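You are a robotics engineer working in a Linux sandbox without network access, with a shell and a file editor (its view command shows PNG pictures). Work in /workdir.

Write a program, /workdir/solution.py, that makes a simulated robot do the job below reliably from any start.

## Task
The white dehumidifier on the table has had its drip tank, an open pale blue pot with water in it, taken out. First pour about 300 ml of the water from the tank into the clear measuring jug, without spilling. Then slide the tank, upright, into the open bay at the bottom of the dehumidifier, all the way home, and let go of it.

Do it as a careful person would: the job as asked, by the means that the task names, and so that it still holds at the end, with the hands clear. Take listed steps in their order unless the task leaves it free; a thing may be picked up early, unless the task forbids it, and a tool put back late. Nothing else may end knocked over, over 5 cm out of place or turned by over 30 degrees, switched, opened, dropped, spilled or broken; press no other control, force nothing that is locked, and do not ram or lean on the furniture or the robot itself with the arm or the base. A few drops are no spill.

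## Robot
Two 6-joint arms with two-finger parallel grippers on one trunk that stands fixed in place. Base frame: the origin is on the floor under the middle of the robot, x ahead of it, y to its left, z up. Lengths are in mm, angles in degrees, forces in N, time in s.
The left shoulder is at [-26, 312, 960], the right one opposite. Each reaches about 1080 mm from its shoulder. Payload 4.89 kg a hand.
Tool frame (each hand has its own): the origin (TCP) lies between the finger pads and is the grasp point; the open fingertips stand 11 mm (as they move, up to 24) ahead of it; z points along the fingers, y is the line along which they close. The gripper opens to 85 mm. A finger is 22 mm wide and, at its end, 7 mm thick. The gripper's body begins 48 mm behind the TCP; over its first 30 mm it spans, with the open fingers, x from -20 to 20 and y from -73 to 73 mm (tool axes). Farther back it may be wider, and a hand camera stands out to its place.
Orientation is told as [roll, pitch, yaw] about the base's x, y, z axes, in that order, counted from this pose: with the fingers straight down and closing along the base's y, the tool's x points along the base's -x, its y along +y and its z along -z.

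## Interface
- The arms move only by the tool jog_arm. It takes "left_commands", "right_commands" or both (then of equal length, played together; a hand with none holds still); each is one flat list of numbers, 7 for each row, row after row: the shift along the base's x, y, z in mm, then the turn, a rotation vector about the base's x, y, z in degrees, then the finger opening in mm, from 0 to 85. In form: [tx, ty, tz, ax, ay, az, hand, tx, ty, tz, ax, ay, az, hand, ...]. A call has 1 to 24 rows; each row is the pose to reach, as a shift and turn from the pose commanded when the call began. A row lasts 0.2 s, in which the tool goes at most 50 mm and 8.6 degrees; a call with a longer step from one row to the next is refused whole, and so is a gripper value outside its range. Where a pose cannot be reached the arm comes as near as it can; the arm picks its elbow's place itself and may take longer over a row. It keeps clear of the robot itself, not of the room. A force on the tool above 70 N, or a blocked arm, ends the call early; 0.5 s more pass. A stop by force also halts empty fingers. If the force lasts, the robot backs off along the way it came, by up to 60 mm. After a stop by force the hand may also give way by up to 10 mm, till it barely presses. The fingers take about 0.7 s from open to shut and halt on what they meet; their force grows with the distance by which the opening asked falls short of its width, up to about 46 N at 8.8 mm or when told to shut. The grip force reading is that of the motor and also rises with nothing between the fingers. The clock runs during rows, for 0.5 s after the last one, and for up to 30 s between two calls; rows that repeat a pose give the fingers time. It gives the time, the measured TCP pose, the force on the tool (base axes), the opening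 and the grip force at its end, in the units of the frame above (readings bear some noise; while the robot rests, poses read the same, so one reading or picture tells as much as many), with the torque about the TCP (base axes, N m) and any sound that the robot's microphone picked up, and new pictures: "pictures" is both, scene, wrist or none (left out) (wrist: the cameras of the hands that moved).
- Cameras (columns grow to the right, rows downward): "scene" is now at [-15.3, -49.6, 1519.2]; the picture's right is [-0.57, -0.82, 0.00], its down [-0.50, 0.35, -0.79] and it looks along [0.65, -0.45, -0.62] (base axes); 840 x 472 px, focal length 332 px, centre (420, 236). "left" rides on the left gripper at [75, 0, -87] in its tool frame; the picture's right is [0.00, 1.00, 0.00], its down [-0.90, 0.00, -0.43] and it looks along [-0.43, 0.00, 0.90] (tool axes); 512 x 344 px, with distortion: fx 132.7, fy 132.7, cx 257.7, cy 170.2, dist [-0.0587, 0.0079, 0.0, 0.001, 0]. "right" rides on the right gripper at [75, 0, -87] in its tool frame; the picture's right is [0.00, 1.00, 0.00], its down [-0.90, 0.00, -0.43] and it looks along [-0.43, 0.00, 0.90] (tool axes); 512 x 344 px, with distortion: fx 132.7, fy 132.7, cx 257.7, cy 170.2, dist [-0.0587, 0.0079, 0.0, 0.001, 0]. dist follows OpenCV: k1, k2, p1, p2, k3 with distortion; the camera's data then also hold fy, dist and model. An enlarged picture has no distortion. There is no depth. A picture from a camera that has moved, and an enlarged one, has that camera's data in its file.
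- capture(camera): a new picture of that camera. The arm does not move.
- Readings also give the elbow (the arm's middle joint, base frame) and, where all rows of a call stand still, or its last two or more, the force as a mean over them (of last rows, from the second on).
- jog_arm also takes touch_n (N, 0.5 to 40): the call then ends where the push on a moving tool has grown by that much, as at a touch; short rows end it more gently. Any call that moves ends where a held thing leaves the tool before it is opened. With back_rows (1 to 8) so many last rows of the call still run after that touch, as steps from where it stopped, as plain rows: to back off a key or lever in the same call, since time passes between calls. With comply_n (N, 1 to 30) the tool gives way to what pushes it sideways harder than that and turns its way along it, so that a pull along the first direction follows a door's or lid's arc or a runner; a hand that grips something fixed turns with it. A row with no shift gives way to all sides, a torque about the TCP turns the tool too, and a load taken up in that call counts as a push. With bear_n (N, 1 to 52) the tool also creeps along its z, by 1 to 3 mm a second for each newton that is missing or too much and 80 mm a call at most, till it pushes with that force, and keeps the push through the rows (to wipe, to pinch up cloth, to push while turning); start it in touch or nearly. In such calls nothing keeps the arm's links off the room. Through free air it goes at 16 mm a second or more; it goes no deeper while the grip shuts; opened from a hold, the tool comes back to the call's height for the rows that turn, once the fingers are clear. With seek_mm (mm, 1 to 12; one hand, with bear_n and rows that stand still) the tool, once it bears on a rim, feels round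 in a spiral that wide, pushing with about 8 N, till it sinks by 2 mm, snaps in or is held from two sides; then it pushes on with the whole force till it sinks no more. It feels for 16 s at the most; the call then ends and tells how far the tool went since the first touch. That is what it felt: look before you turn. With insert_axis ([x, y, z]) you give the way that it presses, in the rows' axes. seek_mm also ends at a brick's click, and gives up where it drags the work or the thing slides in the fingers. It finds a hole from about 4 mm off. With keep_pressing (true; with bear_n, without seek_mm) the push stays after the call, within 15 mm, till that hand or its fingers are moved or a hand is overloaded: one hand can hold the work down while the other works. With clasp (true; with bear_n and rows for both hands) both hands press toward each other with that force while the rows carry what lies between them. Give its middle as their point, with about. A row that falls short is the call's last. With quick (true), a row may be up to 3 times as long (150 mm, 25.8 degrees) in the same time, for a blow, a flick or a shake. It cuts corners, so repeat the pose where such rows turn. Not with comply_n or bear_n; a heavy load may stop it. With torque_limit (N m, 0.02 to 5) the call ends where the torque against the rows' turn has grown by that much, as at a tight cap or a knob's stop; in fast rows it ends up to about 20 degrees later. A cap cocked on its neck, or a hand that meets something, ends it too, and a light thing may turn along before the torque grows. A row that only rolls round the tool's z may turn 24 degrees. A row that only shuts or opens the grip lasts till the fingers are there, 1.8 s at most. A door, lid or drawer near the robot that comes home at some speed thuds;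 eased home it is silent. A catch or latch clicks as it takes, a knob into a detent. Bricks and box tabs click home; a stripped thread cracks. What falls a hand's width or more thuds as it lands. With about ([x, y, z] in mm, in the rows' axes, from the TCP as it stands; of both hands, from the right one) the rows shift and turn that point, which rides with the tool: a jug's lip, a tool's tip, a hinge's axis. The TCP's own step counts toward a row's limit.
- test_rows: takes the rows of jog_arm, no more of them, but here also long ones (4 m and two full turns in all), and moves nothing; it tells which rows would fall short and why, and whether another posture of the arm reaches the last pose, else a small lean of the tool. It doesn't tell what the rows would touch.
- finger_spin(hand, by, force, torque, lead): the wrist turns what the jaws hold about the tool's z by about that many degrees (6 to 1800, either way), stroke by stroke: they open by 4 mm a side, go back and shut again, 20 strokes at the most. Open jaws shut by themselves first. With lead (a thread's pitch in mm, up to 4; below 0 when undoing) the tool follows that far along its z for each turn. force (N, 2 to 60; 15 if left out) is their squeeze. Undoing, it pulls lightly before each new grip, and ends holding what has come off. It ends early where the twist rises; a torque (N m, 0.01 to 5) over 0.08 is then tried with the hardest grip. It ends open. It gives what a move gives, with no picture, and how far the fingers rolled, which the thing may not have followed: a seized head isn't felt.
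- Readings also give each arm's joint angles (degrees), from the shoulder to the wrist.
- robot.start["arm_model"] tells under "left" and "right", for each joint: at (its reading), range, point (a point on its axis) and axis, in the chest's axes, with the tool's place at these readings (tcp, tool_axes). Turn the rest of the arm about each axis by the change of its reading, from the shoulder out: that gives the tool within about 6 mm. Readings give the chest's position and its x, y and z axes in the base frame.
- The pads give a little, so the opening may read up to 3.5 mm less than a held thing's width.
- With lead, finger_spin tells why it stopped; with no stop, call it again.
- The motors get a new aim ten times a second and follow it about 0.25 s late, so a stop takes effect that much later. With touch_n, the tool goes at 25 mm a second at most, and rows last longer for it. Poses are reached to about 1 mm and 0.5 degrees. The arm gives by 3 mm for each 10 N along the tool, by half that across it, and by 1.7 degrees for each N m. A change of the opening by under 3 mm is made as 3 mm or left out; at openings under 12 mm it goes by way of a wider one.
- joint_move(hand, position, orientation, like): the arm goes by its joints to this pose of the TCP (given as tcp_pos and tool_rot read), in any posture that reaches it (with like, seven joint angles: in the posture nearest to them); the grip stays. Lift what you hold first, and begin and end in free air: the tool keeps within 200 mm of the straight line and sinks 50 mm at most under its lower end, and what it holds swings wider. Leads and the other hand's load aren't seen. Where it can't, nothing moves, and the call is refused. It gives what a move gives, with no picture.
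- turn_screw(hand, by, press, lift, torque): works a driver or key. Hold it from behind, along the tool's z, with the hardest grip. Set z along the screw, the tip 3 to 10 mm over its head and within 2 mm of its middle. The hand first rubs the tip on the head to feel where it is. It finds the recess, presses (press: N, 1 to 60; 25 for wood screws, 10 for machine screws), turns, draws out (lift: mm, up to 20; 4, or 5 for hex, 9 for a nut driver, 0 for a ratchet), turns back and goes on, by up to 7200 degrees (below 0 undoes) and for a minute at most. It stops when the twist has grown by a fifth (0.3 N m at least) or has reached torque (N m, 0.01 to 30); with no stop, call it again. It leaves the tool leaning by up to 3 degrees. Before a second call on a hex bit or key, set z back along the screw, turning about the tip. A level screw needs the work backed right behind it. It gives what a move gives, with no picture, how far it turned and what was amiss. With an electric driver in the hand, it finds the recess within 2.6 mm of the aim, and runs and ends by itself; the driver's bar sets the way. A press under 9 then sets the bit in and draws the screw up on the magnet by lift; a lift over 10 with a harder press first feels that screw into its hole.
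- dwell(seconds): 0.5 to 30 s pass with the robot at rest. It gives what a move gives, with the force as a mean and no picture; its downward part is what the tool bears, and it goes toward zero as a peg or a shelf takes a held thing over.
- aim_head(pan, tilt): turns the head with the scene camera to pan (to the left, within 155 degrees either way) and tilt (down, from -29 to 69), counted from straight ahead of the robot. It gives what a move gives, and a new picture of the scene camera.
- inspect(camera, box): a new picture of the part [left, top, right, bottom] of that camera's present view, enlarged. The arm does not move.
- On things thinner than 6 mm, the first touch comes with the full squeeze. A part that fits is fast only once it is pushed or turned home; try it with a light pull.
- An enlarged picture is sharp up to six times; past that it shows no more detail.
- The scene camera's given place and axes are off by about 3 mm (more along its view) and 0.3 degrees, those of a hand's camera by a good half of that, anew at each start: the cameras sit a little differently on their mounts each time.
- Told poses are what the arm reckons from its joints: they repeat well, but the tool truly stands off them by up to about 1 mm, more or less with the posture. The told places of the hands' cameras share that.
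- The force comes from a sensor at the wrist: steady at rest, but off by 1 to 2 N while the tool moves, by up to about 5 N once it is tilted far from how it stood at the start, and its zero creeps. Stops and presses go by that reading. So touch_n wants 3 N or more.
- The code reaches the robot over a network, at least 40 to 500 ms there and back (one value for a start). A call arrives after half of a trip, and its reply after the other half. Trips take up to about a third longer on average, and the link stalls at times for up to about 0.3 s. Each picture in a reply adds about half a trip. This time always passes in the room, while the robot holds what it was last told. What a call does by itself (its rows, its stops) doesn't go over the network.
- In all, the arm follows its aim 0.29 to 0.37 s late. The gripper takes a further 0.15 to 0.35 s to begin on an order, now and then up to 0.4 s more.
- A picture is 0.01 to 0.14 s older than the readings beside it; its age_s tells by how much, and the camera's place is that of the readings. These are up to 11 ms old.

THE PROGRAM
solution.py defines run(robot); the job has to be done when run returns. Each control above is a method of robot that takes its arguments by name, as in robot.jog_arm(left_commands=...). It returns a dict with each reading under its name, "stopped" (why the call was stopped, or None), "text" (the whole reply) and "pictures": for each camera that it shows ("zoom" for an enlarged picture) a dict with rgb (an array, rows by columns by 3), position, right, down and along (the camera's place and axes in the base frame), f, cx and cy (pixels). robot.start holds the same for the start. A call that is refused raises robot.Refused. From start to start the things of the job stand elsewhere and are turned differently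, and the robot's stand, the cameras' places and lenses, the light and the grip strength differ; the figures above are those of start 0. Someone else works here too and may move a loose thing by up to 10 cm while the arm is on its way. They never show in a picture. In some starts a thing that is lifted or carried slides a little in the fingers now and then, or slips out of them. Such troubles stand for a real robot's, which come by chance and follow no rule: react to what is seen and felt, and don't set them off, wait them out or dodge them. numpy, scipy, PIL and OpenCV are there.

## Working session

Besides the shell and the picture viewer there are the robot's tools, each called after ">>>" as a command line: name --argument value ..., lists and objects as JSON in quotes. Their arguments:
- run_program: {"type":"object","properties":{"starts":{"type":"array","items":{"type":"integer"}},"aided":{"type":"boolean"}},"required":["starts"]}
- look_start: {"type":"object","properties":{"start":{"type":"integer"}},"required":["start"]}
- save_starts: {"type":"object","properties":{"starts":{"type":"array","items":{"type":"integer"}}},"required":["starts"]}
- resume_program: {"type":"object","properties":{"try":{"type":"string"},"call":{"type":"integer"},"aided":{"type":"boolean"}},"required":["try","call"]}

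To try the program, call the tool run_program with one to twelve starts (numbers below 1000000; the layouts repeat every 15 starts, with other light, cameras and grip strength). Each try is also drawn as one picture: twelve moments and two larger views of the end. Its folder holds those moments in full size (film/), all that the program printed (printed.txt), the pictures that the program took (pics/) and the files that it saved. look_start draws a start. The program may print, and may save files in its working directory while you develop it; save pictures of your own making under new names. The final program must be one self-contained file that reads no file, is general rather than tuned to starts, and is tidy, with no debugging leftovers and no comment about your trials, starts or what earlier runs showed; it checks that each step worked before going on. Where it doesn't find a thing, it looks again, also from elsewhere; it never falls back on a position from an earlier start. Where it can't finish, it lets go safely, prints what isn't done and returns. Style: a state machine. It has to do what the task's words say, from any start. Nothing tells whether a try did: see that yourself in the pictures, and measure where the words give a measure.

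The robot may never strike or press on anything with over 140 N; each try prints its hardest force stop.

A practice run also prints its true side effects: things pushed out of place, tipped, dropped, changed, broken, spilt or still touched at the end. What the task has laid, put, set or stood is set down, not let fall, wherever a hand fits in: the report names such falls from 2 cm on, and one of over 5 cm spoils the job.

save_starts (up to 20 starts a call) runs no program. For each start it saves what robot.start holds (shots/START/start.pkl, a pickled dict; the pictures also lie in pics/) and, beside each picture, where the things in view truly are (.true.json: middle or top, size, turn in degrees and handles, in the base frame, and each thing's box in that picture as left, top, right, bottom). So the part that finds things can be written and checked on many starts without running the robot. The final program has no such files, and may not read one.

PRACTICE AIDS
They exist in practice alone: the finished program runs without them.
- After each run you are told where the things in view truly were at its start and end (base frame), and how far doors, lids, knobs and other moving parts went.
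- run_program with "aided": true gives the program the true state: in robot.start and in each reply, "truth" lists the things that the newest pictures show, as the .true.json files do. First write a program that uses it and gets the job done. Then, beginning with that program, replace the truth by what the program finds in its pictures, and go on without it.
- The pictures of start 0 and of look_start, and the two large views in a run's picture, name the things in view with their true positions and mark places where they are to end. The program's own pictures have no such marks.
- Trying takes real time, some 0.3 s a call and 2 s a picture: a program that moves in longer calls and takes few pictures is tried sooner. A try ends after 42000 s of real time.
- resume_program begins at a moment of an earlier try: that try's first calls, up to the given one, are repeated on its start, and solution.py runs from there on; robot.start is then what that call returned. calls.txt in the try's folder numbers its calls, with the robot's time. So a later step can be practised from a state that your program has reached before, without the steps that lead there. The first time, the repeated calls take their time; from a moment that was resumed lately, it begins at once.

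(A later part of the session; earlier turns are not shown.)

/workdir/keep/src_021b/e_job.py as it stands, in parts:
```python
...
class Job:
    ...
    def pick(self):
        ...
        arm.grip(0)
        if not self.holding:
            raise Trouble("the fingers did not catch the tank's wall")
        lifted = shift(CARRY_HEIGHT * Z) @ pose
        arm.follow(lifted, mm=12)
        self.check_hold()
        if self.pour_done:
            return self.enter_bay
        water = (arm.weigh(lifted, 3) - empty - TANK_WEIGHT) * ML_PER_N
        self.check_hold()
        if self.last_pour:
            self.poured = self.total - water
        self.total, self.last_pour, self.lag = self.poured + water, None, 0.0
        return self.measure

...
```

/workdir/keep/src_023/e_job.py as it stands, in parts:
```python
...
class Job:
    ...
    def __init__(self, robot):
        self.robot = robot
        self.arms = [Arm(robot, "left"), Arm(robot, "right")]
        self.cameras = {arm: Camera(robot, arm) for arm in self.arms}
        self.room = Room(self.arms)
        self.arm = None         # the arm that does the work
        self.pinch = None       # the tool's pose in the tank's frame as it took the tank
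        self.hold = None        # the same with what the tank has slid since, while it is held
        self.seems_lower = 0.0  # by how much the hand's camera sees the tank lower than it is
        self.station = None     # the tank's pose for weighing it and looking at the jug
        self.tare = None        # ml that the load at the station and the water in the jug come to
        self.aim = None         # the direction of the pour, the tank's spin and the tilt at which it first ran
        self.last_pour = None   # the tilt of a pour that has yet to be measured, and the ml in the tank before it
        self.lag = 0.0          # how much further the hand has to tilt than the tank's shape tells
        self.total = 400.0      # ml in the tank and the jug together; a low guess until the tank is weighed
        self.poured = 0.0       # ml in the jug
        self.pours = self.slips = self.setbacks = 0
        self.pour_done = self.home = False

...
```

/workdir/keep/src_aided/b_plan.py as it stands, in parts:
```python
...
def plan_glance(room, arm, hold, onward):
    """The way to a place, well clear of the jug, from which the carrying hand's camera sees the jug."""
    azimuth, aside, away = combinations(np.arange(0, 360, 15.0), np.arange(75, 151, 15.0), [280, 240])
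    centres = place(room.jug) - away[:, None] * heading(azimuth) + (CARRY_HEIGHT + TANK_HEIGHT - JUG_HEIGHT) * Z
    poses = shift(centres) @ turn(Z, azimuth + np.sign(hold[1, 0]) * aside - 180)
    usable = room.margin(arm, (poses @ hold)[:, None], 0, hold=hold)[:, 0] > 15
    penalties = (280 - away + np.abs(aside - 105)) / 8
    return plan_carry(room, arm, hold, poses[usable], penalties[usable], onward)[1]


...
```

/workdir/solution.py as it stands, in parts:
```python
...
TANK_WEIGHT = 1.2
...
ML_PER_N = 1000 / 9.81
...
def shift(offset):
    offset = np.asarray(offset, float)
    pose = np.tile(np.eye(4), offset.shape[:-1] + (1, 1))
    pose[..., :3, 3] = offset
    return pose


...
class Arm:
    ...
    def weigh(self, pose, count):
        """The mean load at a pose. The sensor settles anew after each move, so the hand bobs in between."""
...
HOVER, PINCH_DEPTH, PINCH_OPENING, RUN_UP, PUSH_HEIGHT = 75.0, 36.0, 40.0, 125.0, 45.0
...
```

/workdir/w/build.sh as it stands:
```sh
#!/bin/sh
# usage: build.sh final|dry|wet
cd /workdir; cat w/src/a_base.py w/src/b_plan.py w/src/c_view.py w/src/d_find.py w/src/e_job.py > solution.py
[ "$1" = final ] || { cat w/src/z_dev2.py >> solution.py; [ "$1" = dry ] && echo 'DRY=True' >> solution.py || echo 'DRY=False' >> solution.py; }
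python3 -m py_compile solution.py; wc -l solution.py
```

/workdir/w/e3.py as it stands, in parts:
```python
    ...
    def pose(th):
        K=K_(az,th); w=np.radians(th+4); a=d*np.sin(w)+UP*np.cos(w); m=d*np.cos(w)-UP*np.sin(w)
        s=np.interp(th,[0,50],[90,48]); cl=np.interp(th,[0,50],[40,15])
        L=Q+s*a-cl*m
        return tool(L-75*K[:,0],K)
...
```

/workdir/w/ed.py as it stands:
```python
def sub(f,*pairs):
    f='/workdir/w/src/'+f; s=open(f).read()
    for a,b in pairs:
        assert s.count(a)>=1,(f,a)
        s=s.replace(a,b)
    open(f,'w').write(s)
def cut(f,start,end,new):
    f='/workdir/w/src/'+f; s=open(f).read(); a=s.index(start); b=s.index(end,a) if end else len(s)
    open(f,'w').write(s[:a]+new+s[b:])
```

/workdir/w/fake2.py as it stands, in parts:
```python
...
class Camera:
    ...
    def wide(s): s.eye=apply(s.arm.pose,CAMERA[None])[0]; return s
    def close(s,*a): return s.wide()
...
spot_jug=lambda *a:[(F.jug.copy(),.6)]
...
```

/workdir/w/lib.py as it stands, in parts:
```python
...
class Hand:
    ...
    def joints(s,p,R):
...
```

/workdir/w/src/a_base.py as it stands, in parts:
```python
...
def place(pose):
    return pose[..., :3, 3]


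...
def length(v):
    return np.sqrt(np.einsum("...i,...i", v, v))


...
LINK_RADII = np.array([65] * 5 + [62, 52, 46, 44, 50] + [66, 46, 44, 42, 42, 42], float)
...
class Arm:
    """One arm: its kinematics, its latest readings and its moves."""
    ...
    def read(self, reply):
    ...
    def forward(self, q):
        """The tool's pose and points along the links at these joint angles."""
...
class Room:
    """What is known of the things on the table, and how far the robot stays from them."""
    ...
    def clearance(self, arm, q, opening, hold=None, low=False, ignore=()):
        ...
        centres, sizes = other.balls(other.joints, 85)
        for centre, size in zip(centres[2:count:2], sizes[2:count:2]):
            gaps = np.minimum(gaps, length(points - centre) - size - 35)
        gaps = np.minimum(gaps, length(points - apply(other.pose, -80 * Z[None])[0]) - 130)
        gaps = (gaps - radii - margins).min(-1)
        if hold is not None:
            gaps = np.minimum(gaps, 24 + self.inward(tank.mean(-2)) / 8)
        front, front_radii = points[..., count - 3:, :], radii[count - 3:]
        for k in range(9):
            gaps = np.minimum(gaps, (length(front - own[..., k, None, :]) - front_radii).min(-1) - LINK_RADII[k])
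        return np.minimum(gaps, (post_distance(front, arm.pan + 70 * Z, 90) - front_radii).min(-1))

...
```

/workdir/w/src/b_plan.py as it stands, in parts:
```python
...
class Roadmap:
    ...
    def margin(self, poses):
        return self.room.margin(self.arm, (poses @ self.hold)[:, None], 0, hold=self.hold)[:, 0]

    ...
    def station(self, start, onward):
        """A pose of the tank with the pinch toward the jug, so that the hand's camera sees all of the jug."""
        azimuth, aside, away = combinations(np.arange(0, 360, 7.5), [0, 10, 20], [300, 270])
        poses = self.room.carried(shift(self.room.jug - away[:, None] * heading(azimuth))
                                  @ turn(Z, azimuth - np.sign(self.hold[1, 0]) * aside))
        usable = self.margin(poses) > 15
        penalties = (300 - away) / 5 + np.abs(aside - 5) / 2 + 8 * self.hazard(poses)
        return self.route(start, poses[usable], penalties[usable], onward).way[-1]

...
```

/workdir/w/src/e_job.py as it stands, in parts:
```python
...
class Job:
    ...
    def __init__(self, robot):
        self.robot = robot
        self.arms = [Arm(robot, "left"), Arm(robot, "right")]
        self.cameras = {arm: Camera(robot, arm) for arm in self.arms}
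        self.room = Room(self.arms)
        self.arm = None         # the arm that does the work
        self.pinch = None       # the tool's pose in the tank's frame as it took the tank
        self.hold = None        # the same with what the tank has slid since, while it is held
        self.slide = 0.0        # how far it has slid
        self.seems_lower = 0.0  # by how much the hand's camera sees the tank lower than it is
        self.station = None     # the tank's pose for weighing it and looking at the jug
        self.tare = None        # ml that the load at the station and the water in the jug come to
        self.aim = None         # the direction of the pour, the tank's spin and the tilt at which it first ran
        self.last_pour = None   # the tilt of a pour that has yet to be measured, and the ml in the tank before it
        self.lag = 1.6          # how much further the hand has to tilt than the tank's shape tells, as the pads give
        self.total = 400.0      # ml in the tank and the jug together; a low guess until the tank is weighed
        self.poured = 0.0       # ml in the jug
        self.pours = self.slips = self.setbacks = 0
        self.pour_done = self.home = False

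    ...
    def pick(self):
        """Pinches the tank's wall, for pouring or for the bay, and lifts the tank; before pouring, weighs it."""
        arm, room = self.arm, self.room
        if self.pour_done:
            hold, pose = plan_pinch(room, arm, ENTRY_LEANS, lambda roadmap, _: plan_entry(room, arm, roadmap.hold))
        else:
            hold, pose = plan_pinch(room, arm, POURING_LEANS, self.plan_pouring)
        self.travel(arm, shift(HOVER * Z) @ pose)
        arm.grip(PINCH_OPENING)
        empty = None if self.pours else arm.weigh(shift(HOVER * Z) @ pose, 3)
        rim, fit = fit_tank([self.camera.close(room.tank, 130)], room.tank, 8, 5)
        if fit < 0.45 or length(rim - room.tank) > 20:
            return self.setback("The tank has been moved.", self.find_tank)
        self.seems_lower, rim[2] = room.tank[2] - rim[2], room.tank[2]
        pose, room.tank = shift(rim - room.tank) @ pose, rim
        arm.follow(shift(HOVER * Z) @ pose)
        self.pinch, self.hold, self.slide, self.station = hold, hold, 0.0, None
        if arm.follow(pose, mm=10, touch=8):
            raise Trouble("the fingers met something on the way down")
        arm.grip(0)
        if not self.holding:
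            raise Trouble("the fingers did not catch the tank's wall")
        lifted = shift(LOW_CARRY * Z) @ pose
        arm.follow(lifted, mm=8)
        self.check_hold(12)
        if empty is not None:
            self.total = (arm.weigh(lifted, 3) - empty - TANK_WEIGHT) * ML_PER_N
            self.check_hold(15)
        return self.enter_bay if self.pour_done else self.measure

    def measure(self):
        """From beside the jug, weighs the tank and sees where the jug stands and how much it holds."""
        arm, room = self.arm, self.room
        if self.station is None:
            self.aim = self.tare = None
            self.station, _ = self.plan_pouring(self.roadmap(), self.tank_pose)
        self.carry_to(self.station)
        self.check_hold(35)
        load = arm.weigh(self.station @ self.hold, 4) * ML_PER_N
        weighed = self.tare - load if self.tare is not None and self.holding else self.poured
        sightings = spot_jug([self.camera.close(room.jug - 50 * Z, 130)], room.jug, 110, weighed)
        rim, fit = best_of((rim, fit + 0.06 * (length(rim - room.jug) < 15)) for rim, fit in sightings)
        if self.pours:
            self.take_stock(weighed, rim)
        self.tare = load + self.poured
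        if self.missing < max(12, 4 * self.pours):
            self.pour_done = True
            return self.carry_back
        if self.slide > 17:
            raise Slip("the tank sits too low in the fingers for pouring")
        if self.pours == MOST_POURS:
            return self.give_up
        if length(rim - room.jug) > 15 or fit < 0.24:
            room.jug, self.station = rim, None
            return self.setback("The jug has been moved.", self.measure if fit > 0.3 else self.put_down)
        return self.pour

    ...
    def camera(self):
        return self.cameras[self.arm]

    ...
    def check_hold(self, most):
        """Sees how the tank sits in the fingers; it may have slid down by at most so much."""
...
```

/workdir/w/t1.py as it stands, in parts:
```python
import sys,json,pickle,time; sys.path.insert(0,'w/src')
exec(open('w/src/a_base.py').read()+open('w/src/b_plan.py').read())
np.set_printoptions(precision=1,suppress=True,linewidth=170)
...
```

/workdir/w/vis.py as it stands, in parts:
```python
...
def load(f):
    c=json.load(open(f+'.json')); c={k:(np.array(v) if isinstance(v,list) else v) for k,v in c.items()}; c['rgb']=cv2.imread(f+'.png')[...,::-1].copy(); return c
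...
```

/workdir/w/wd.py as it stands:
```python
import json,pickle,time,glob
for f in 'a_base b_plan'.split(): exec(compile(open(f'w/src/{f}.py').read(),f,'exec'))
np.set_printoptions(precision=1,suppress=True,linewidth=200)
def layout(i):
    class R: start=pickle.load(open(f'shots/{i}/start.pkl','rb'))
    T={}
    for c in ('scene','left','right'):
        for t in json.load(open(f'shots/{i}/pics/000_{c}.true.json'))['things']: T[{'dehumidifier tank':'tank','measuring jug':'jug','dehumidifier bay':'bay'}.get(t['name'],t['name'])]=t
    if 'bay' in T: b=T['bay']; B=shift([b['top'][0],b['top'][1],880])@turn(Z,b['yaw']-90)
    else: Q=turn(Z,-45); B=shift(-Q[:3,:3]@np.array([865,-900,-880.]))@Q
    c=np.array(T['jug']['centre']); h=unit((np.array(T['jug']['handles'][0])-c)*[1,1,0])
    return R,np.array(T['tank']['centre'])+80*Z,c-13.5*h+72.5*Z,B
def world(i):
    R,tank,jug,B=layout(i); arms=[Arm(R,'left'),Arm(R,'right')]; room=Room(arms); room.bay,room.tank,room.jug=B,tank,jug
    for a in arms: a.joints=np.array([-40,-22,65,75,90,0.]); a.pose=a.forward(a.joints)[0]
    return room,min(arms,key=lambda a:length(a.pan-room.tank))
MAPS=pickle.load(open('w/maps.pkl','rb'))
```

```bash
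cd /workdir && python3 - <<'E'
exec(open('w/ed.py').read())
sub('a_base.py',('''        for k in range(9):
            gaps = np.minimum(gaps, (length(front - own[..., k, None, :]) - front_radii).min(-1) - LINK_RADII[k])
''','''        for k, radius in enumerate([*LINK_RADII[:10], LINK_RADII[10] + 10]):
            gaps = np.minimum(gaps, (length(front - own[..., k, None, :]) - front_radii).min(-1) - radius)
'''))
sub('e_job.py',('spot_jug([self.camera.close(room.jug - 50 * Z, 130)], room.jug, 110, weighed)','spot_jug([self.camera.wide()], room.jug, 110, weighed)'),
('> 15 or fit < 0.24','> 15 or fit < 0.26'),
('''        self.pinch, self.hold, self.slide, self.station = hold, hold, 0.0, None
''','''        self.pinch, self.hold, self.slide, self.station = hold, hold, 0.0, None
'''))
sub('b_plan.py',("sees all of the jug","sees the jug"))
E
(python3 w/fake2.py 0 > w/f0.txt &  python3 w/fake2.py 1 > w/f1.txt; wait); cat w/f0.txt w/f1.txt; grep -h "measure\|pour " runs/025_start*/printed.txt | cut -c1-150
```

```text
0 0 t256 held119 cpu28 jug299 lean-12 aside0 lean28 OK 
0 1 t246 held119 cpu20 jug299 lean-0 aside0 lean28 OK 
0 2 t249 held120 cpu25 jug299 lean-0 aside0 lean28 OK 
0 3 t248 held114 cpu20 jug299 lean-0 aside0 lean28 OK 
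0 4 t242 held118 cpu27 jug299 lean-0 aside0 lean28 OK 
0 5 t248 held118 cpu24 jug299 lean-0 aside0 lean28 OK 
0 6 t248 held120 cpu28 jug299 lean-0 aside0 lean28 OK 
0 7 t245 held115 cpu32 jug299 lean12 aside0 lean28 OK 
0 8 t245 held119 cpu23 jug299 lean-0 aside0 lean28 OK 
0 9 t247 held113 cpu26 jug299 lean-0 aside0 lean28 OK 
0 10 t243 held117 cpu25 jug299 lean-0 aside0 lean28 OK 
0 11 t274 held125 cpu19 jug299 lean-20 aside0 lean28 OK 
0 12 t256 held125 cpu30 jug299 lean-0 aside0 lean28 OK 
0 13 t238 held110 cpu31 jug299 lean-6 aside0 lean-28 OK 
0 14 t236 held110 cpu33 jug299 lean6 aside0 lean28 OK 
1 0 t243 held115 cpu22 jug299 lean-0 aside0 lean28 OK 
1 1 t247 held119 cpu19 jug299 lean-0 aside0 lean28 OK 
1 2 t246 held119 cpu20 jug299 lean-0 aside0 lean28 OK 
1 3 t235 held109 cpu28 jug299 lean-0 aside15 lean28 OK 
1 4 t242 held118 cpu28 jug299 lean-0 aside0 lean28 OK 
1 5 t270 held123 cpu30 jug299 lean-0 aside0 lean28 pick: the tank has slid 16 mm in the fingers lean28 OK 
1 6 t311 held157 cpu36 jug299 lean-0 aside0 pour: the tank has slid 30 mm in the fingers lean-0 lean28 OK 
1 7 t245 held117 cpu25 jug299 lean-0 aside0 lean28 OK 
1 8 t237 held113 cpu25 jug299 lean-0 aside0 lean28 OK 
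1 9 t267 held118 cpu33 jug299 lean6 aside0 lean28 enter_bay: the tank has slid 17 mm in the fingers lean28 OK 
1 10 t244 held118 cpu23 jug299 lean-0 aside0 lean28 OK 
1 11 t303 held130 cpu29 jug299 lean-20 aside0 measure: the tank sits too low in the fingers for pouring lean-28 lean28 OK 
1 12 t283 held132 cpu32 jug299 lean20 aside0 measure: the tank sits too low in the fingers for pouring lean-6 lean28 OK 
1 13 t246 held109 cpu31 jug299 lean-0 aside15 lean-28 OK 
1 14 t318 held133 cpu43 jug299 lean-0 pick: the tank has slid 25 mm in the fingers lean-0 aside0 measure: the tank sits too low in the fingers for pouring lean-0 pour: the tank has slid 32 mm in the fingers lean-0 lean28 OK 
c41 t78 measure fh.84 sj.28/.28 w437 p0 lag1.6
c54 t128 pour fh2.3 fh3.01 tilt78.2
c63 t148 measure fh2.44 sj.26/.26 fw252.68/.51 wd229. w184 p253 lag1.7
c75 t192 pour fh12.61 fh14.12 tilt80.2
c84 t212 measure fh13.08 sj.28/.28 fw286.81/.52 wd261. w150 p287 lag2.5
c96 t255 pour fh13.58 fh17.29 tilt80.5
c105 t275 measure fh19.13 sj.4/.4 fw307.4/.54 wd328. w129 p307 lag1.9
c42 t98 measure fh7.16 sj.42/.42 w475 p0 lag1.6
c57 t152 pour fh6.91 fh-0.1 fh-1.63 tilt76.4
c66 t174 measure fh-1.34 sj.49/.48 fw144.61/.58 wd142. w330 p145 lag6.1
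c81 t234 pour fh.7 fh-0.06 fh-1.81 tilt82.4
c90 t257 measure fh-3.16 sj.45/.45 fw282.7/.53 wd284. w192 p283 lag6.4
c104 t309 pour fh-0.57 fh-0.83 fh-1.16 tilt82.6
c113 t331 measure fh-1.32 sj.39/.39 fw300.62/.5 wd316. w174 p301 lag6.3
c59 t128 measure fh-1.2 sj.41/.39 w526 p0 lag1.6
c72 t179 pour fh-2.77 fh-0.8 tilt74.2
c81 t200 measure fh3.57 sj.46/.46 fw217.05/.57 wd223. w309 p217 lag3.1
c93 t248 pour fh18.38 fh20.25 tilt77.4
c102 t269 measure fh20.09 sj.45/.45 fw294.62/.58 wd308. w232 p295 lag3.2
c37 t78 measure fh47.09 w470 p0 lag1.6
measure: the tank has slid 48 mm in the fingers
c66 t135 measure fh2.28 sj.34/.34 w469 p0 lag1.6
c81 t188 pour fh17.76 fh24.12 fh22.97 tilt76.7
c90 t208 measure fh34.47 sj.45/.45 fw247.29/.58 wd250. w222 p247 lag1.9
measure: the tank sits too low in the fingers for pouring
c114 t257 measure fh2.25 sj.42/.42 fw246.28/.56 wd247. w223 p246 lag1.9
c128 t304 pour fh1.95 fh2.92 fh3.23 tilt78.8
c137 t325 measure fh9.59 sj.36/.36 fw310.13/.54 wd299. w159 p310 lag1.3
c36 t78 measure fh44.62 w527 p0 lag1.6
measure: the tank has slid 44 mm in the fingers
c65 t139 measure fh2.18 sj.4/.4 w503 p0 lag1.6
c80 t192 pour fh6.65 fh13.09 fh12.48 tilt75.2
c89 t214 measure fh19.33 sj.46/.46 fw256.96/.57 wd267. w246 p257 lag1.5
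measure: the tank sits too low in the fingers for pouring
c113 t262 measure fh2.7 sj.44/.44 fw255.33/.57 wd257. w248 p255 lag1.5
c127 t310 pour fh9. fh8.1 fh8.57 tilt76.7
c136 t332 measure fh9.35 sj.42/.42 fw305.79/.53 wd308. w197 p306 lag1.2
c41 t82 measure fh-1.95 sj.32/.32 w447 p0 lag1.6
c54 t133 pour fh1.23 fh.81 tilt77.7
c63 t154 measure fh2.63 sj.34/.34 fw255.98/.49 wd260. w191 p256 lag1.6
c75 t198 pour fh2.34 fh2.88 tilt79.5
c84 t220 measure fh14.23 sj.28/.28 fw299.16/.54 wd284. w148 p299 lag1.5
```

```bash
cd /workdir && for d in runs/01[789]_* runs/02*_*; do [ -f $d/printed.txt ] || continue; f=$d/log.txt; grep -q " pick .*lean" $f 2>/dev/null || f=$d/printed.txt; l=$(grep -ho "lean-\?[0-9]*\|fw[0-9].*lag-\?[0-9.]*" $f | sed 's/fw.* p/p/' | tr '\n' ' '); case "$l" in *lag*) echo "$(basename $d) $l";; esac; done
```

```text
020_start121 p121 lag5.3 p258 lag5.1 p273 lag6.0 
020_start122 p174 lag3.5 p284 lag2.8 p298 lag2.6 
020_start123 p194 lag2.9 p306 lag1.0 
020_start124 p99 lag6.9 p250 lag6.8 p279 lag7.4 p261 lag9.4 p293 lag9.2 
020_start125 p180 lag3.2 p285 lag2.6 p285 lag3.8 p285 lag5.1 p326 lag3.3 
020_start126 p181 lag3.4 p253 lag4.3 p260 lag6.2 p266 lag7.8 p291 lag7.9 
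020_start127 p159 lag4.0 p262 lag4.1 p281 lag4.7 p296 lag4.6 p296 lag0.0 
020_start128 p54 lag8.2 p227 lag8.6 p320 lag6.6 
020_start129 p176 lag3.4 p302 lag1.9 
020_start131 p199 lag2.7 p266 lag3.2 p284 lag3.8 p299 lag3.5 
020_start133 p75 lag7.6 p246 lag7.5 p282 lag7.7 p299 lag7.5 
023_start124 lean-0 lean-0 lean-0 lean-0 p173 lag2.2 p273 lag2.0 lean-0 p272 lag2.0 p298 lag1.7 lean28 
023_start126 lean0 p165 lag2.6 lean0 p165 lag2.6 p267 lag2.6 lean0 p267 lag2.6 p289 lag2.7 p298 lag2.7 lean28 
023_start127 lean0 p186 lag1.5 p270 lag1.6 lean0 lean0 p270 lag1.6 p292 lag1.7 lean28 
023_start135 lean-6 p172 lag2.2 p282 lag1.5 lean0 p282 lag1.5 p285 lag2.4 p311 lag1.4 lean28 
023_start148 lean0 p192 lag1.6 p281 lag1.1 p298 lag0.9 lean-28 
025_start124 lean-0 p253 lag1.7 p287 lag2.5 p307 lag1.9 lean-28 
025_start146 lean-28 p145 lag6.1 p283 lag6.4 p301 lag6.3 lean28 
025_start150 lean-12 lean-12 p217 lag3.1 p295 lag3.2 lean28 
025_start152 lean-0 lean-0 p247 lag1.9 lean-0 p246 lag1.9 p310 lag1.3 lean28 
025_start157 lean12 lean-0 p257 lag1.5 lean-0 p255 lag1.5 p306 lag1.2 lean28 
025_start159 lean0 p256 lag1.6 p299 lag1.5 lean28 lean28 
```

```bash
cd /workdir && python3 - <<'E'
exec(open('w/ed.py').read())
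sub('e_job.py',
('''        empty = None if self.pours else arm.weigh(shift(HOVER * Z) @ pose, 3)
''','''        empty = arm.weigh(shift(HOVER * Z) @ pose, 3) if self.last_pour or not self.pours else None
'''),
('''            self.total = (arm.weigh(lifted, 3) - empty - TANK_WEIGHT) * ML_PER_N
            self.check_hold(15)
''','''            water = (arm.weigh(lifted, 3) - empty - TANK_WEIGHT) * ML_PER_N
            self.check_hold(15)
            self.total, self.poured = (self.total, max(0.0, self.total - water)) if self.pours else (water, 0.0)
        self.lag, self.last_pour = 0.9 + self.water / 700, None
'''),
('''        self.lag = 1.6          #''','''        self.lag = 0.0          #'''),
('and lifts the tank; before pouring, weighs it.','lifts the tank and, if need be, weighs it.'))
E
sh w/build.sh final; rm -rf keep/src_026; cp -r w/src keep/src_026; awk 'length>120{print FILENAME":"FNR}' solution.py; python3 -m pyflakes solution.py 2>&1 | head; (python3 w/fake2.py 2 0 1 2 3 4 5 6 > w/f0.txt &  python3 w/fake2.py 2 7 8 9 10 11 12 13 14 > w/f1.txt; wait); cat w/f0.txt w/f1.txt
```

```text
1358 solution.py
python3.13: No module named pyflakes
2 0 t248 held119 cpu23 jug299 lean6 aside0 lean28 OK 
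2 1 t247 held118 cpu18 jug299 lean-0 aside0 lean28 OK 
2 2 t308 held131 cpu50 jug294 lean12 aside0 measure: the tank sits too low in the fingers for pouring lean-0 pour: the tank has slid 39 mm in the fingers lean-0 lean28 OK 
2 3 t245 held111 cpu19 jug299 lean-0 aside0 lean28 OK 
2 4 t245 held120 cpu25 jug299 lean-0 aside0 lean28 OK 
2 5 t277 held122 cpu27 jug299 lean-0 aside0 pour: the tank has slid 41 mm in the fingers lean-0 lean28 OK 
2 6 t247 held120 cpu22 jug299 lean-0 aside0 lean28 OK 
2 7 t317 held137 cpu37 jug299 lean-0 pick: the tank has slid 23 mm in the fingers lean-0 aside0 measure: the tank has slid 36 mm in the fingers lean-0 lean28 OK 
2 8 t239 held113 cpu20 jug299 lean-0 aside0 lean28 OK 
2 9 t253 held118 cpu24 jug299 lean-0 aside0 lean28 OK 
2 10 t244 held119 cpu25 jug299 lean-0 aside0 lean28 OK 
2 11 t265 held116 cpu18 jug299 lean-20 aside0 lean28 OK 
2 12 t253 held124 cpu28 jug299 lean-0 aside0 lean28 OK 
2 13 t245 held108 cpu31 jug299 lean-0 aside0 lean-28 OK 
2 14 t239 held113 cpu28 jug299 lean6 aside0 lean28 OK 
```

>>> run_program --starts '[300,301,302,303,304,305]'

```text
start 300: the program ran to its end; ended at 425 s after 153 calls; force stops 0; side effects: none; picture: runs/026_start300/film.png
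truly, at the start (base frame, mm): dehumidifier tank middle [977.0, -317.0, 960.0], turned -38.0 degrees; measuring jug middle [490.0, -458.0, 952.0], turned 89.0 degrees; dehumidifier bay top [1071.0, -130.0, 910.0], turned -45.0 degrees
truly, at the end (base frame, mm): dehumidifier tank middle [1082.0, -120.0, 990.0], turned 40.0 degrees; measuring jug middle [490.0, -458.0, 952.0], turned 89.0 degrees; dehumidifier fan middle [958.0, -145.0, 1270.0], turned to -0.0 degrees (shut 0.0, open 360.0); dehumidifier dial middle [1067.0, -262.0, 1245.0], turned to 0.0 degrees (shut 0.0, open 120.0); dehumidifier middle [1096.0, -106.0, 1130.0], turned -45.0 degrees; lint roller middle [778.0, -551.0, 906.0], turned -45.0 degrees
truly, parts that move: dehumidifier fan turns from 0 (shut) to 360 (open) degrees: -0 at the start, -0 to -0 on the way, -0 at the end; dehumidifier dial turns from 0 (shut) to 120 (open) degrees: 0 at the start, 0 to 0 on the way, 0 at the end; laundry scale tare button slides from 0 (shut) to 2 (open) mm: -0 at the start, -0 to -0 on the way, -0 at the end
pick: the tank has slid 28 mm in the fingers
pick: the tank has slid 19 mm in the fingers
The jug holds about 305 ml.
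The tank is home in the bay.

start 301: the program ran to its end; ended at 282 s after 118 calls; force stops 0; side effects: none; picture: runs/026_start301/film.png
truly, at the start (base frame, mm): dehumidifier tank middle [760.0, -368.0, 960.0], turned 51.0 degrees; measuring jug middle [404.0, -634.0, 952.0], turned 131.0 degrees; dehumidifier bay top [1071.0, -201.0, 910.0], turned -45.0 degrees
truly, at the end (base frame, mm): dehumidifier tank middle [1082.0, -190.0, 990.0], turned 64.0 degrees; measuring jug middle [404.0, -634.0, 952.0], turned 131.0 degrees; dehumidifier fan middle [958.0, -215.0, 1270.0], turned to -0.0 degrees (shut 0.0, open 360.0); dehumidifier dial middle [1067.0, -333.0, 1245.0], turned to 0.0 degrees (shut 0.0, open 120.0); dehumidifier middle [1096.0, -176.0, 1130.0], turned -45.0 degrees
truly, parts that move: dehumidifier fan turns from 0 (shut) to 360 (open) degrees: -0 at the start, -0 to -0 on the way, -0 at the end; dehumidifier dial turns from 0 (shut) to 120 (open) degrees: 0 at the start, 0 to 0 on the way, 0 at the end; laundry scale tare button slides from 0 (shut) to 2 (open) mm: -0 at the start, -0 to -0 on the way, -0 at the end
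The jug holds about 301 ml.
The tank is home in the bay.

start 302: the program ran to its end; ended at 304 s after 122 calls; force stops 0; side effects: none; picture: runs/026_start302/film.png
truly, at the start (base frame, mm): dehumidifier tank middle [895.0, -361.0, 960.0], turned 34.0 degrees; measuring jug middle [535.0, -478.0, 952.0], turned -31.0 degrees; dehumidifier bay top [1071.0, -131.0, 910.0], turned -45.0 degrees
truly, at the end (base frame, mm): dehumidifier tank middle [1080.0, -119.0, 990.0], turned 45.0 degrees; measuring jug middle [535.0, -478.0, 952.0], turned -31.0 degrees; dehumidifier fan middle [958.0, -145.0, 1270.0], turned to -0.0 degrees (shut 0.0, open 360.0); dehumidifier dial middle [1067.0, -262.0, 1245.0], turned to 0.0 degrees (shut 0.0, open 120.0); dehumidifier middle [1096.0, -106.0, 1130.0], turned -45.0 degrees; lint roller middle [778.0, -552.0, 906.0], turned -45.0 degrees
truly, parts that move: dehumidifier fan turns from 0 (shut) to 360 (open) degrees: -0 at the start, -0 to -0 on the way, -0 at the end; dehumidifier dial turns from 0 (shut) to 120 (open) degrees: 0 at the start, 0 to 0 on the way, 0 at the end; laundry scale tare button slides from 0 (shut) to 2 (open) mm: -0 at the start, -0 to -0 on the way, -0 at the end
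The jug holds about 291 ml.
The tank is home in the bay.

start 303: the program ran to its end; ended at 0 s after 0 calls; force stops 0; side effects: none; picture: runs/026_start303/film.png
truly, at the start (base frame, mm): dehumidifier tank middle [889.0, -589.0, 960.0], turned -92.0 degrees; measuring jug middle [592.0, -456.0, 952.0], turned -141.0 degrees; dehumidifier bay top [1071.0, -272.0, 910.0], turned -45.0 degrees
truly, at the end (base frame, mm): dehumidifier tank middle [889.0, -589.0, 960.0], turned -92.0 degrees; measuring jug middle [592.0, -456.0, 952.0], turned -141.0 degrees; dehumidifier bay top [1071.0, -272.0, 910.0], turned -45.0 degrees
survey: found no free path for the arm
survey: found no free path for the arm
survey: found no free path for the arm
survey: found no free path for the arm
survey: found no free path for the arm
survey: found no free path for the arm
survey: found no free path for the arm
survey: found no free path for the arm
survey: found no free path for the arm
survey: found no free path for the arm
survey: found no free path for the arm
survey: found no free path for the arm
survey: found no free path for the arm
The jug holds about 0 ml.
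Not done: pouring 300 ml into the jug.
Not done: sliding the tank home.

start 304: the program ran to its end; ended at 316 s after 118 calls; force stops 0; side effects: none; picture: runs/026_start304/film.png
truly, at the start (base frame, mm): dehumidifier tank middle [801.0, -499.0, 960.0], turned 172.0 degrees; measuring jug middle [260.0, -650.0, 952.0], turned -116.0 degrees; dehumidifier bay top [930.0, -272.0, 910.0], turned -45.0 degrees
truly, at the end (base frame, mm): dehumidifier tank middle [940.0, -261.0, 990.0], turned -162.0 degrees; measuring jug middle [260.0, -650.0, 952.0], turned -116.0 degrees; dehumidifier fan middle [817.0, -286.0, 1270.0], turned to -0.0 degrees (shut 0.0, open 360.0); dehumidifier dial middle [926.0, -403.0, 1245.0], turned to 0.0 degrees (shut 0.0, open 120.0); dehumidifier middle [955.0, -247.0, 1130.0], turned -45.0 degrees
truly, parts that move: dehumidifier fan turns from 0 (shut) to 360 (open) degrees: -0 at the start, -0 to -0 on the way, -0 at the end; dehumidifier dial turns from 0 (shut) to 120 (open) degrees: 0 at the start, 0 to 0 on the way, 0 at the end; laundry scale tare button slides from 0 (shut) to 2 (open) mm: -0 at the start, -0 to -0 on the way, -0 at the end
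The jug holds about 307 ml.
The tank is home in the bay.

start 305: the program ran to its end; ended at 318 s after 123 calls; force stops 0; side effects: none; picture: runs/026_start305/film.png
truly, at the start (base frame, mm): dehumidifier tank middle [866.0, -244.0, 960.0], turned 13.0 degrees; measuring jug middle [522.0, -441.0, 952.0], turned 126.0 degrees; dehumidifier bay top [1071.0, -131.0, 910.0], turned -45.0 degrees
truly, at the end (base frame, mm): dehumidifier tank middle [1079.0, -118.0, 990.0], turned 48.0 degrees; measuring jug middle [522.0, -441.0, 952.0], turned 126.0 degrees; dehumidifier dial middle [1067.0, -262.0, 1245.0], turned to 0.0 degrees (shut 0.0, open 120.0); dehumidifier fan middle [958.0, -145.0, 1270.0], turned to 0.0 degrees (shut 0.0, open 360.0); dehumidifier middle [1096.0, -106.0, 1130.0], turned -45.0 degrees; lint roller middle [778.0, -552.0, 906.0], turned -45.0 degrees
truly, parts that move: dehumidifier fan turns from 0 (shut) to 360 (open) degrees: -0 at the start, -0 to -0 on the way, 0 at the end; dehumidifier dial turns from 0 (shut) to 120 (open) degrees: 0 at the start, 0 to 0 on the way, 0 at the end; laundry scale tare button slides from 0 (shut) to 2 (open) mm: -0 at the start, -0 to -0 on the way, -0 at the end
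The jug holds about 303 ml.
The tank is home in the bay.
```

>>> save_starts --starts '[303]'

```text
shots/303: start.pkl, pics/000_scene.true.json, pics/000_right.true.json, pics/000_left.true.json
```

```bash
cd /workdir; ls runs/026_start303 runs/026_start303/pics; ls shots | tr '\n' ' '; cat > w/s303.py <<'E'
exec(open('w/wd.py').read())
import sys,os
for i in sorted(map(int,os.listdir('shots'))):
    if not os.path.exists(f'shots/{i}/start.pkl'): continue
    class R: start=pickle.load(open(f'shots/{i}/start.pkl','rb'))
    arms=[Arm(R,'left'),Arm(R,'right')]; room=Room(arms)
    print(i,*[f"{place(a.pose).round()} {a.joints.round()} m{room.margin(a,a.pose[None,None],85)[0,0]:.0f} fk{length(place(a.forward(a.joints)[0])-place(a.pose)):.0f}" for a in arms])
E
python3 w/s303.py
```

```text
runs/026_start303:
film
film.png
pics
printed.txt
solution.py

runs/026_start303/pics:
000_left.json
000_left.png
000_right.json
000_right.png
000_scene.json
000_scene.png
0 1 10 11 12 13 14 15 16 17 18 19 2 20 21 22 23 24 25 26 27 28 29 3 303 39 4 42 43 44 5 54 6 7 8 9 0 [ 388.  -11. 1236.] [38.  6. 70. 76. 90. 38.] m42 fk0 [ 375. -291. 1290.] [ -1. -19.  84.  64.  90.  -1.] m42 fk1
1 [ 388.    0. 1236.] [37.  5. 71. 76. 90. 37.] m42 fk0 [ 368. -422. 1307.] [-26. -22.  82.  60.  90. -26.] m42 fk1
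2 [ 387.   26. 1300.] [35.  5. 61. 66. 90. 35.] m42 fk1 [ 334. -337. 1326.] [-11. -24.  80.  56.  90. -11.] m42 fk0
3 [ 384.  -55. 1236.] [42. 11. 64. 75. 90. 42.] m42 fk1 [ 373. -418. 1299.] [-25. -22.  84.  61.  90. -25.] m42 fk0
4 [ 389.   -2. 1236.] [38.  5. 71. 76. 90. 38.] m42 fk1 [ 234. -310. 1356.] [ -8. -31.  77.  45.  90.  -8.] m28 fk0
5 [ 382.   71. 1236.] [31. -3. 80. 76. 90. 31.] m42 fk1 [ 444. -404. 1261.] [-18. -15.  85.  70.  90. -18.] m21 fk0
6 [ 388.  -12. 1236.] [38.  6. 70. 76. 90. 38.] m42 fk1 [ 274. -388. 1345.] [-30. -31.  79.  48.  90. -30.] m32 fk0
7 [ 387.   25. 1236.] [35.  2. 74. 76. 90. 35.] m42 fk1 [ 302. -366. 1353.] [-20. -27.  76.  50.  90. -20.] m42 fk1
8 [ 388.   20. 1272.] [36.  4. 67. 71. 90. 36.] m42 fk1 [ 412. -380. 1290.] [-16. -17.  82.  65.  90. -16.] m42 fk1
9 [ 373.  419. 1262.] [-25. -24.  91.  66.  90. -25.] m42 fk0 [ 388.    4. 1293.] [38.  8. 59. 67. 90. 38.] m42 fk0
10 [ 385.  -52. 1236.] [42. 11. 65. 75. 90. 42.] m42 fk0 [ 274. -388. 1344.] [-30. -32.  79.  48.  90. -30.] m31 fk0
11 [ 368.  423. 1304.] [-26. -23.  83.  60.  90. -26.] m42 fk1 [ 387.   34. 1236.] [40.  9. 67. 76. 90. 40.] m42 fk0
12 [ 388.  -12. 1285.] [38.  8. 60. 68. 90. 39.] m42 fk1 [ 315. -355. 1335.] [-16. -26.  79.  53.  90. -16.] m42 fk0
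13 [ 388.  -21. 1281.] [39.  9. 59. 69. 90. 39.] m42 fk1 [ 349. -439. 1316.] [-31. -24.  82.  58.  90. -31.] m42 fk0
14 [ 388.   -5. 1236.] [38.  5. 71. 76. 90. 38.] m42 fk1 [ 236. -308. 1344.] [ -8. -32.  80.  47.  90.  -8.] m29 fk1
15 [ 388.    2. 1290.] [37.  7. 60. 68. 90. 37.] m42 fk0 [ 358. -311. 1359.] [ -5. -17.  70.  53.  90.  -5.] m42 fk0
16 [ 383.  -60. 1273.] [43. 13. 56. 69. 90. 43.] m42 fk1 [ 313. -465. 1296.] [-42. -30.  88.  58.  90. -42.] m31 fk0
17 [ 388.  -15. 1296.] [39. 10. 57. 66. 90. 39.] m42 fk1 [ 308. -360. 1328.] [-18. -28.  81.  54.  90. -18.] m42 fk1
18 [ 380.  -76. 1236.] [44. 13. 61. 74. 90. 44.] m42 fk1 [ 314. -465. 1328.] [-42. -27.  81.  54.  90. -42.] m42 fk0
19 [ 388.  -19. 1236.] [39.  7. 69. 76. 90. 39.] m42 fk1 [ 298. -369. 1341.] [-21. -28.  79.  51.  90. -21.] m42 fk0
20 [ 387.   34. 1276.] [34.  2. 68. 70. 90. 34.] m42 fk0 [ 402. -390. 1297.] [-18. -18.  82.  64.  90. -18.] m42 fk1
21 [ 382.  -67. 1236.] [43. 12. 62. 75. 90. 43.] m42 fk1 [ 308. -469. 1331.] [-43. -28.  81.  53.  90. -43.] m42 fk0
22 [ 387.   25. 1304.] [35.  5. 60. 66. 90. 35.] m42 fk0 [ 462. -432. 1282.] [-21. -11.  79.  68.  90. -21.] m-10 fk0
23 [ 387.   29. 1258.] [35.  2. 70. 73. 90. 35.] m42 fk0 [ 427. -456. 1294.] [-27. -15.  80.  65.  90. -27.] m-5 fk0
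24 [ 360.  429. 1321.] [-28. -22.  80.  58.  90. -28.] m42 fk0 [ 382.   69. 1236.] [43. 12. 62. 75. 90. 44.] m42 fk0
25 [ 386.  -34. 1236.] [40.  9. 67. 76. 90. 40.] m42 fk1 [ 399. -523. 1262.] [-39. -19.  88.  69.  90. -39.] m-41 fk0
26 [ 280.  383. 1347.] [-27. -30.  78.  48.  90. -27.] m38 fk0 [ 388.    5. 1236.] [38.  5. 71. 76. 90. 38.] m42 fk1
27 [ 387.   16. 1284.] [36.  5. 64. 68. 90. 36.] m42 fk0 [ 435. -353. 1281.] [-10. -14.  82.  67.  90. -11.] m42 fk1
28 [ 381.  -70. 1236.] [44. 12. 62. 75. 90. 44.] m42 fk0 [ 152. -794. 1260.] [-96. -15.  85.  70.  90. -96.] m-142 fk0
29 [ 386.  -44. 1272.] [41. 12. 58. 69. 90. 41.] m42 fk1 [ 405. -444. 1302.] [-27. -18.  81.  63.  90. -27.] m19 fk1
39 [ 357.  432. 1294.] [-29. -25.  86.  61.  90. -29.] m42 fk0 [ 387.   27. 1236.] [40.  8. 68. 76. 90. 40.] m42 fk0
42 [ 387.   35. 1268.] [34.  2. 69. 71. 90. 34.] m42 fk0 [ 326. -345. 1364.] [-13. -22.  72.  50.  90. -13.] m42 fk0
43 [ 388.  -12. 1236.] [38.  6. 70. 76. 90. 38.] m42 fk0 [ 340. -508. 1262.] [-45. -27.  92.  65.  90. -44.] m4 fk0
44 [ 388.   -5. 1236.] [38.  5. 71. 76. 90. 38.] m42 fk0 [ 309. -468. 1273.] [-43. -32.  92.  60.  90. -43.] m20 fk0
54 [ 370.  421. 1300.] [-26. -23.  84.  61.  90. -26.] m42 fk1 [ 383.   66. 1236.] [43. 12. 63. 75. 90. 43.] m42 fk0
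303 [ 388.  -12. 1236.] [38.  6. 70. 76. 90. 38.] m42 fk1 [ 413. -642. 1267.] [-51. -10.  80.  70.  90. -51.] m-134 fk0
```

>>> save_starts --starts '[400,401,402,403,404,405,406,407,408,409,410,411,412,413,414,415,416,417,418,419]'

```text
shots/400: start.pkl, pics/000_scene.true.json, pics/000_right.true.json, pics/000_left.true.json
shots/401: start.pkl, pics/000_scene.true.json, pics/000_right.true.json, pics/000_left.true.json
shots/402: start.pkl, pics/000_scene.true.json, pics/000_right.true.json, pics/000_left.true.json
shots/403: start.pkl, pics/000_scene.true.json, pics/000_right.true.json, pics/000_left.true.json
shots/404: start.pkl, pics/000_scene.true.json, pics/000_right.true.json, pics/000_left.true.json
shots/405: start.pkl, pics/000_scene.true.json, pics/000_right.true.json, pics/000_left.true.json
shots/406: start.pkl, pics/000_scene.true.json, pics/000_right.true.json, pics/000_left.true.json
shots/407: start.pkl, pics/000_scene.true.json, pics/000_right.true.json, pics/000_left.true.json
shots/408: start.pkl, pics/000_scene.true.json, pics/000_right.true.json, pics/000_left.true.json
shots/409: start.pkl, pics/000_scene.true.json, pics/000_right.true.json, pics/000_left.true.json
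shots/410: start.pkl, pics/000_scene.true.json, pics/000_right.true.json, pics/000_left.true.json
shots/411: start.pkl, pics/000_scene.true.json, pics/000_right.true.json, pics/000_left.true.json
shots/412: start.pkl, pics/000_scene.true.json, pics/000_right.true.json, pics/000_left.true.json
shots/413: start.pkl, pics/000_scene.true.json, pics/000_right.true.json, pics/000_left.true.json
shots/414: start.pkl, pics/000_scene.true.json, pics/000_right.true.json, pics/000_left.true.json
shots/415: start.pkl, pics/000_scene.true.json, pics/000_right.true.json, pics/000_left.true.json
shots/416: start.pkl, pics/000_scene.true.json, pics/000_right.true.json, pics/000_left.true.json
shots/417: start.pkl, pics/000_scene.true.json, pics/000_right.true.json, pics/000_left.true.json
shots/418: start.pkl, pics/000_scene.true.json, pics/000_right.true.json, pics/000_left.true.json
shots/419: start.pkl, pics/000_scene.true.json, pics/000_right.true.json, pics/000_left.true.json
```

>>> save_starts --starts '[420,421,422,423,424,425,426,427,428,429,430,431,432,433,434,435,436,437,438,439]'

```text
shots/420: start.pkl, pics/000_scene.true.json, pics/000_right.true.json, pics/000_left.true.json
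shots/421: start.pkl, pics/000_scene.true.json, pics/000_right.true.json, pics/000_left.true.json
shots/422: start.pkl, pics/000_scene.true.json, pics/000_right.true.json, pics/000_left.true.json
shots/423: start.pkl, pics/000_scene.true.json, pics/000_right.true.json, pics/000_left.true.json
shots/424: start.pkl, pics/000_scene.true.json, pics/000_right.true.json, pics/000_left.true.json
shots/425: start.pkl, pics/000_scene.true.json, pics/000_right.true.json, pics/000_left.true.json
shots/426: start.pkl, pics/000_scene.true.json, pics/000_right.true.json, pics/000_left.true.json
shots/427: start.pkl, pics/000_scene.true.json, pics/000_right.true.json, pics/000_left.true.json
shots/428: start.pkl, pics/000_scene.true.json, pics/000_right.true.json, pics/000_left.true.json
shots/429: start.pkl, pics/000_scene.true.json, pics/000_right.true.json, pics/000_left.true.json
shots/430: start.pkl, pics/000_scene.true.json, pics/000_right.true.json, pics/000_left.true.json
shots/431: start.pkl, pics/000_scene.true.json, pics/000_right.true.json, pics/000_left.true.json
shots/432: start.pkl, pics/000_scene.true.json, pics/000_right.true.json, pics/000_left.true.json
shots/433: start.pkl, pics/000_scene.true.json, pics/000_right.true.json, pics/000_left.true.json
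shots/434: start.pkl, pics/000_scene.true.json, pics/000_right.true.json, pics/000_left.true.json
shots/435: start.pkl, pics/000_scene.true.json, pics/000_right.true.json, pics/000_left.true.json
shots/436: start.pkl, pics/000_scene.true.json, pics/000_right.true.json, pics/000_left.true.json
shots/437: start.pkl, pics/000_scene.true.json, pics/000_right.true.json, pics/000_left.true.json
shots/438: start.pkl, pics/000_scene.true.json, pics/000_right.true.json, pics/000_left.true.json
shots/439: start.pkl, pics/000_scene.true.json, pics/000_right.true.json, pics/000_left.true.json
```

>>> save_starts --starts '[440,441,442,443,444,445,446,447,448,449,450,451,452,453,454,455,456,457,458,459]'

```text
shots/440: start.pkl, pics/000_scene.true.json, pics/000_right.true.json, pics/000_left.true.json
shots/441: start.pkl, pics/000_scene.true.json, pics/000_right.true.json, pics/000_left.true.json
shots/442: start.pkl, pics/000_scene.true.json, pics/000_right.true.json, pics/000_left.true.json
shots/443: start.pkl, pics/000_scene.true.json, pics/000_right.true.json, pics/000_left.true.json
shots/444: start.pkl, pics/000_scene.true.json, pics/000_right.true.json, pics/000_left.true.json
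shots/445: start.pkl, pics/000_scene.true.json, pics/000_right.true.json, pics/000_left.true.json
shots/446: start.pkl, pics/000_scene.true.json, pics/000_right.true.json, pics/000_left.true.json
shots/447: start.pkl, pics/000_scene.true.json, pics/000_right.true.json, pics/000_left.true.json
shots/448: start.pkl, pics/000_scene.true.json, pics/000_right.true.json, pics/000_left.true.json
shots/449: start.pkl, pics/000_scene.true.json, pics/000_right.true.json, pics/000_left.true.json
shots/450: start.pkl, pics/000_scene.true.json, pics/000_right.true.json, pics/000_left.true.json
shots/451: start.pkl, pics/000_scene.true.json, pics/000_right.true.json, pics/000_left.true.json
shots/452: start.pkl, pics/000_scene.true.json, pics/000_right.true.json, pics/000_left.true.json
shots/453: start.pkl, pics/000_scene.true.json, pics/000_right.true.json, pics/000_left.true.json
shots/454: start.pkl, pics/000_scene.true.json, pics/000_right.true.json, pics/000_left.true.json
shots/455: start.pkl, pics/000_scene.true.json, pics/000_right.true.json, pics/000_left.true.json
shots/456: start.pkl, pics/000_scene.true.json, pics/000_right.true.json, pics/000_left.true.json
shots/457: start.pkl, pics/000_scene.true.json, pics/000_right.true.json, pics/000_left.true.json
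shots/458: start.pkl, pics/000_scene.true.json, pics/000_right.true.json, pics/000_left.true.json
shots/459: start.pkl, pics/000_scene.true.json, pics/000_right.true.json, pics/000_left.true.json
```

>>> save_starts --starts '[460,461,462,463,464,465,466,467,468,469,470,471,472,473,474,475,476,477,478,479]'

```text
shots/460: start.pkl, pics/000_scene.true.json, pics/000_right.true.json, pics/000_left.true.json
shots/461: start.pkl, pics/000_scene.true.json, pics/000_right.true.json, pics/000_left.true.json
shots/462: start.pkl, pics/000_scene.true.json, pics/000_right.true.json, pics/000_left.true.json
shots/463: start.pkl, pics/000_scene.true.json, pics/000_right.true.json, pics/000_left.true.json
shots/464: start.pkl, pics/000_scene.true.json, pics/000_right.true.json, pics/000_left.true.json
shots/465: start.pkl, pics/000_scene.true.json, pics/000_right.true.json, pics/000_left.true.json
shots/466: start.pkl, pics/000_scene.true.json, pics/000_right.true.json, pics/000_left.true.json
shots/467: start.pkl, pics/000_scene.true.json, pics/000_right.true.json, pics/000_left.true.json
shots/468: start.pkl, pics/000_scene.true.json, pics/000_right.true.json, pics/000_left.true.json
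shots/469: start.pkl, pics/000_scene.true.json, pics/000_right.true.json, pics/000_left.true.json
shots/470: start.pkl, pics/000_scene.true.json, pics/000_right.true.json, pics/000_left.true.json
shots/471: start.pkl, pics/000_scene.true.json, pics/000_right.true.json, pics/000_left.true.json
shots/472: start.pkl, pics/000_scene.true.json, pics/000_right.true.json, pics/000_left.true.json
shots/473: start.pkl, pics/000_scene.true.json, pics/000_right.true.json, pics/000_left.true.json
shots/474: start.pkl, pics/000_scene.true.json, pics/000_right.true.json, pics/000_left.true.json
shots/475: start.pkl, pics/000_scene.true.json, pics/000_right.true.json, pics/000_left.true.json
shots/476: start.pkl, pics/000_scene.true.json, pics/000_right.true.json, pics/000_left.true.json
shots/477: start.pkl, pics/000_scene.true.json, pics/000_right.true.json, pics/000_left.true.json
shots/478: start.pkl, pics/000_scene.true.json, pics/000_right.true.json, pics/000_left.true.json
shots/479: start.pkl, pics/000_scene.true.json, pics/000_right.true.json, pics/000_left.true.json
```

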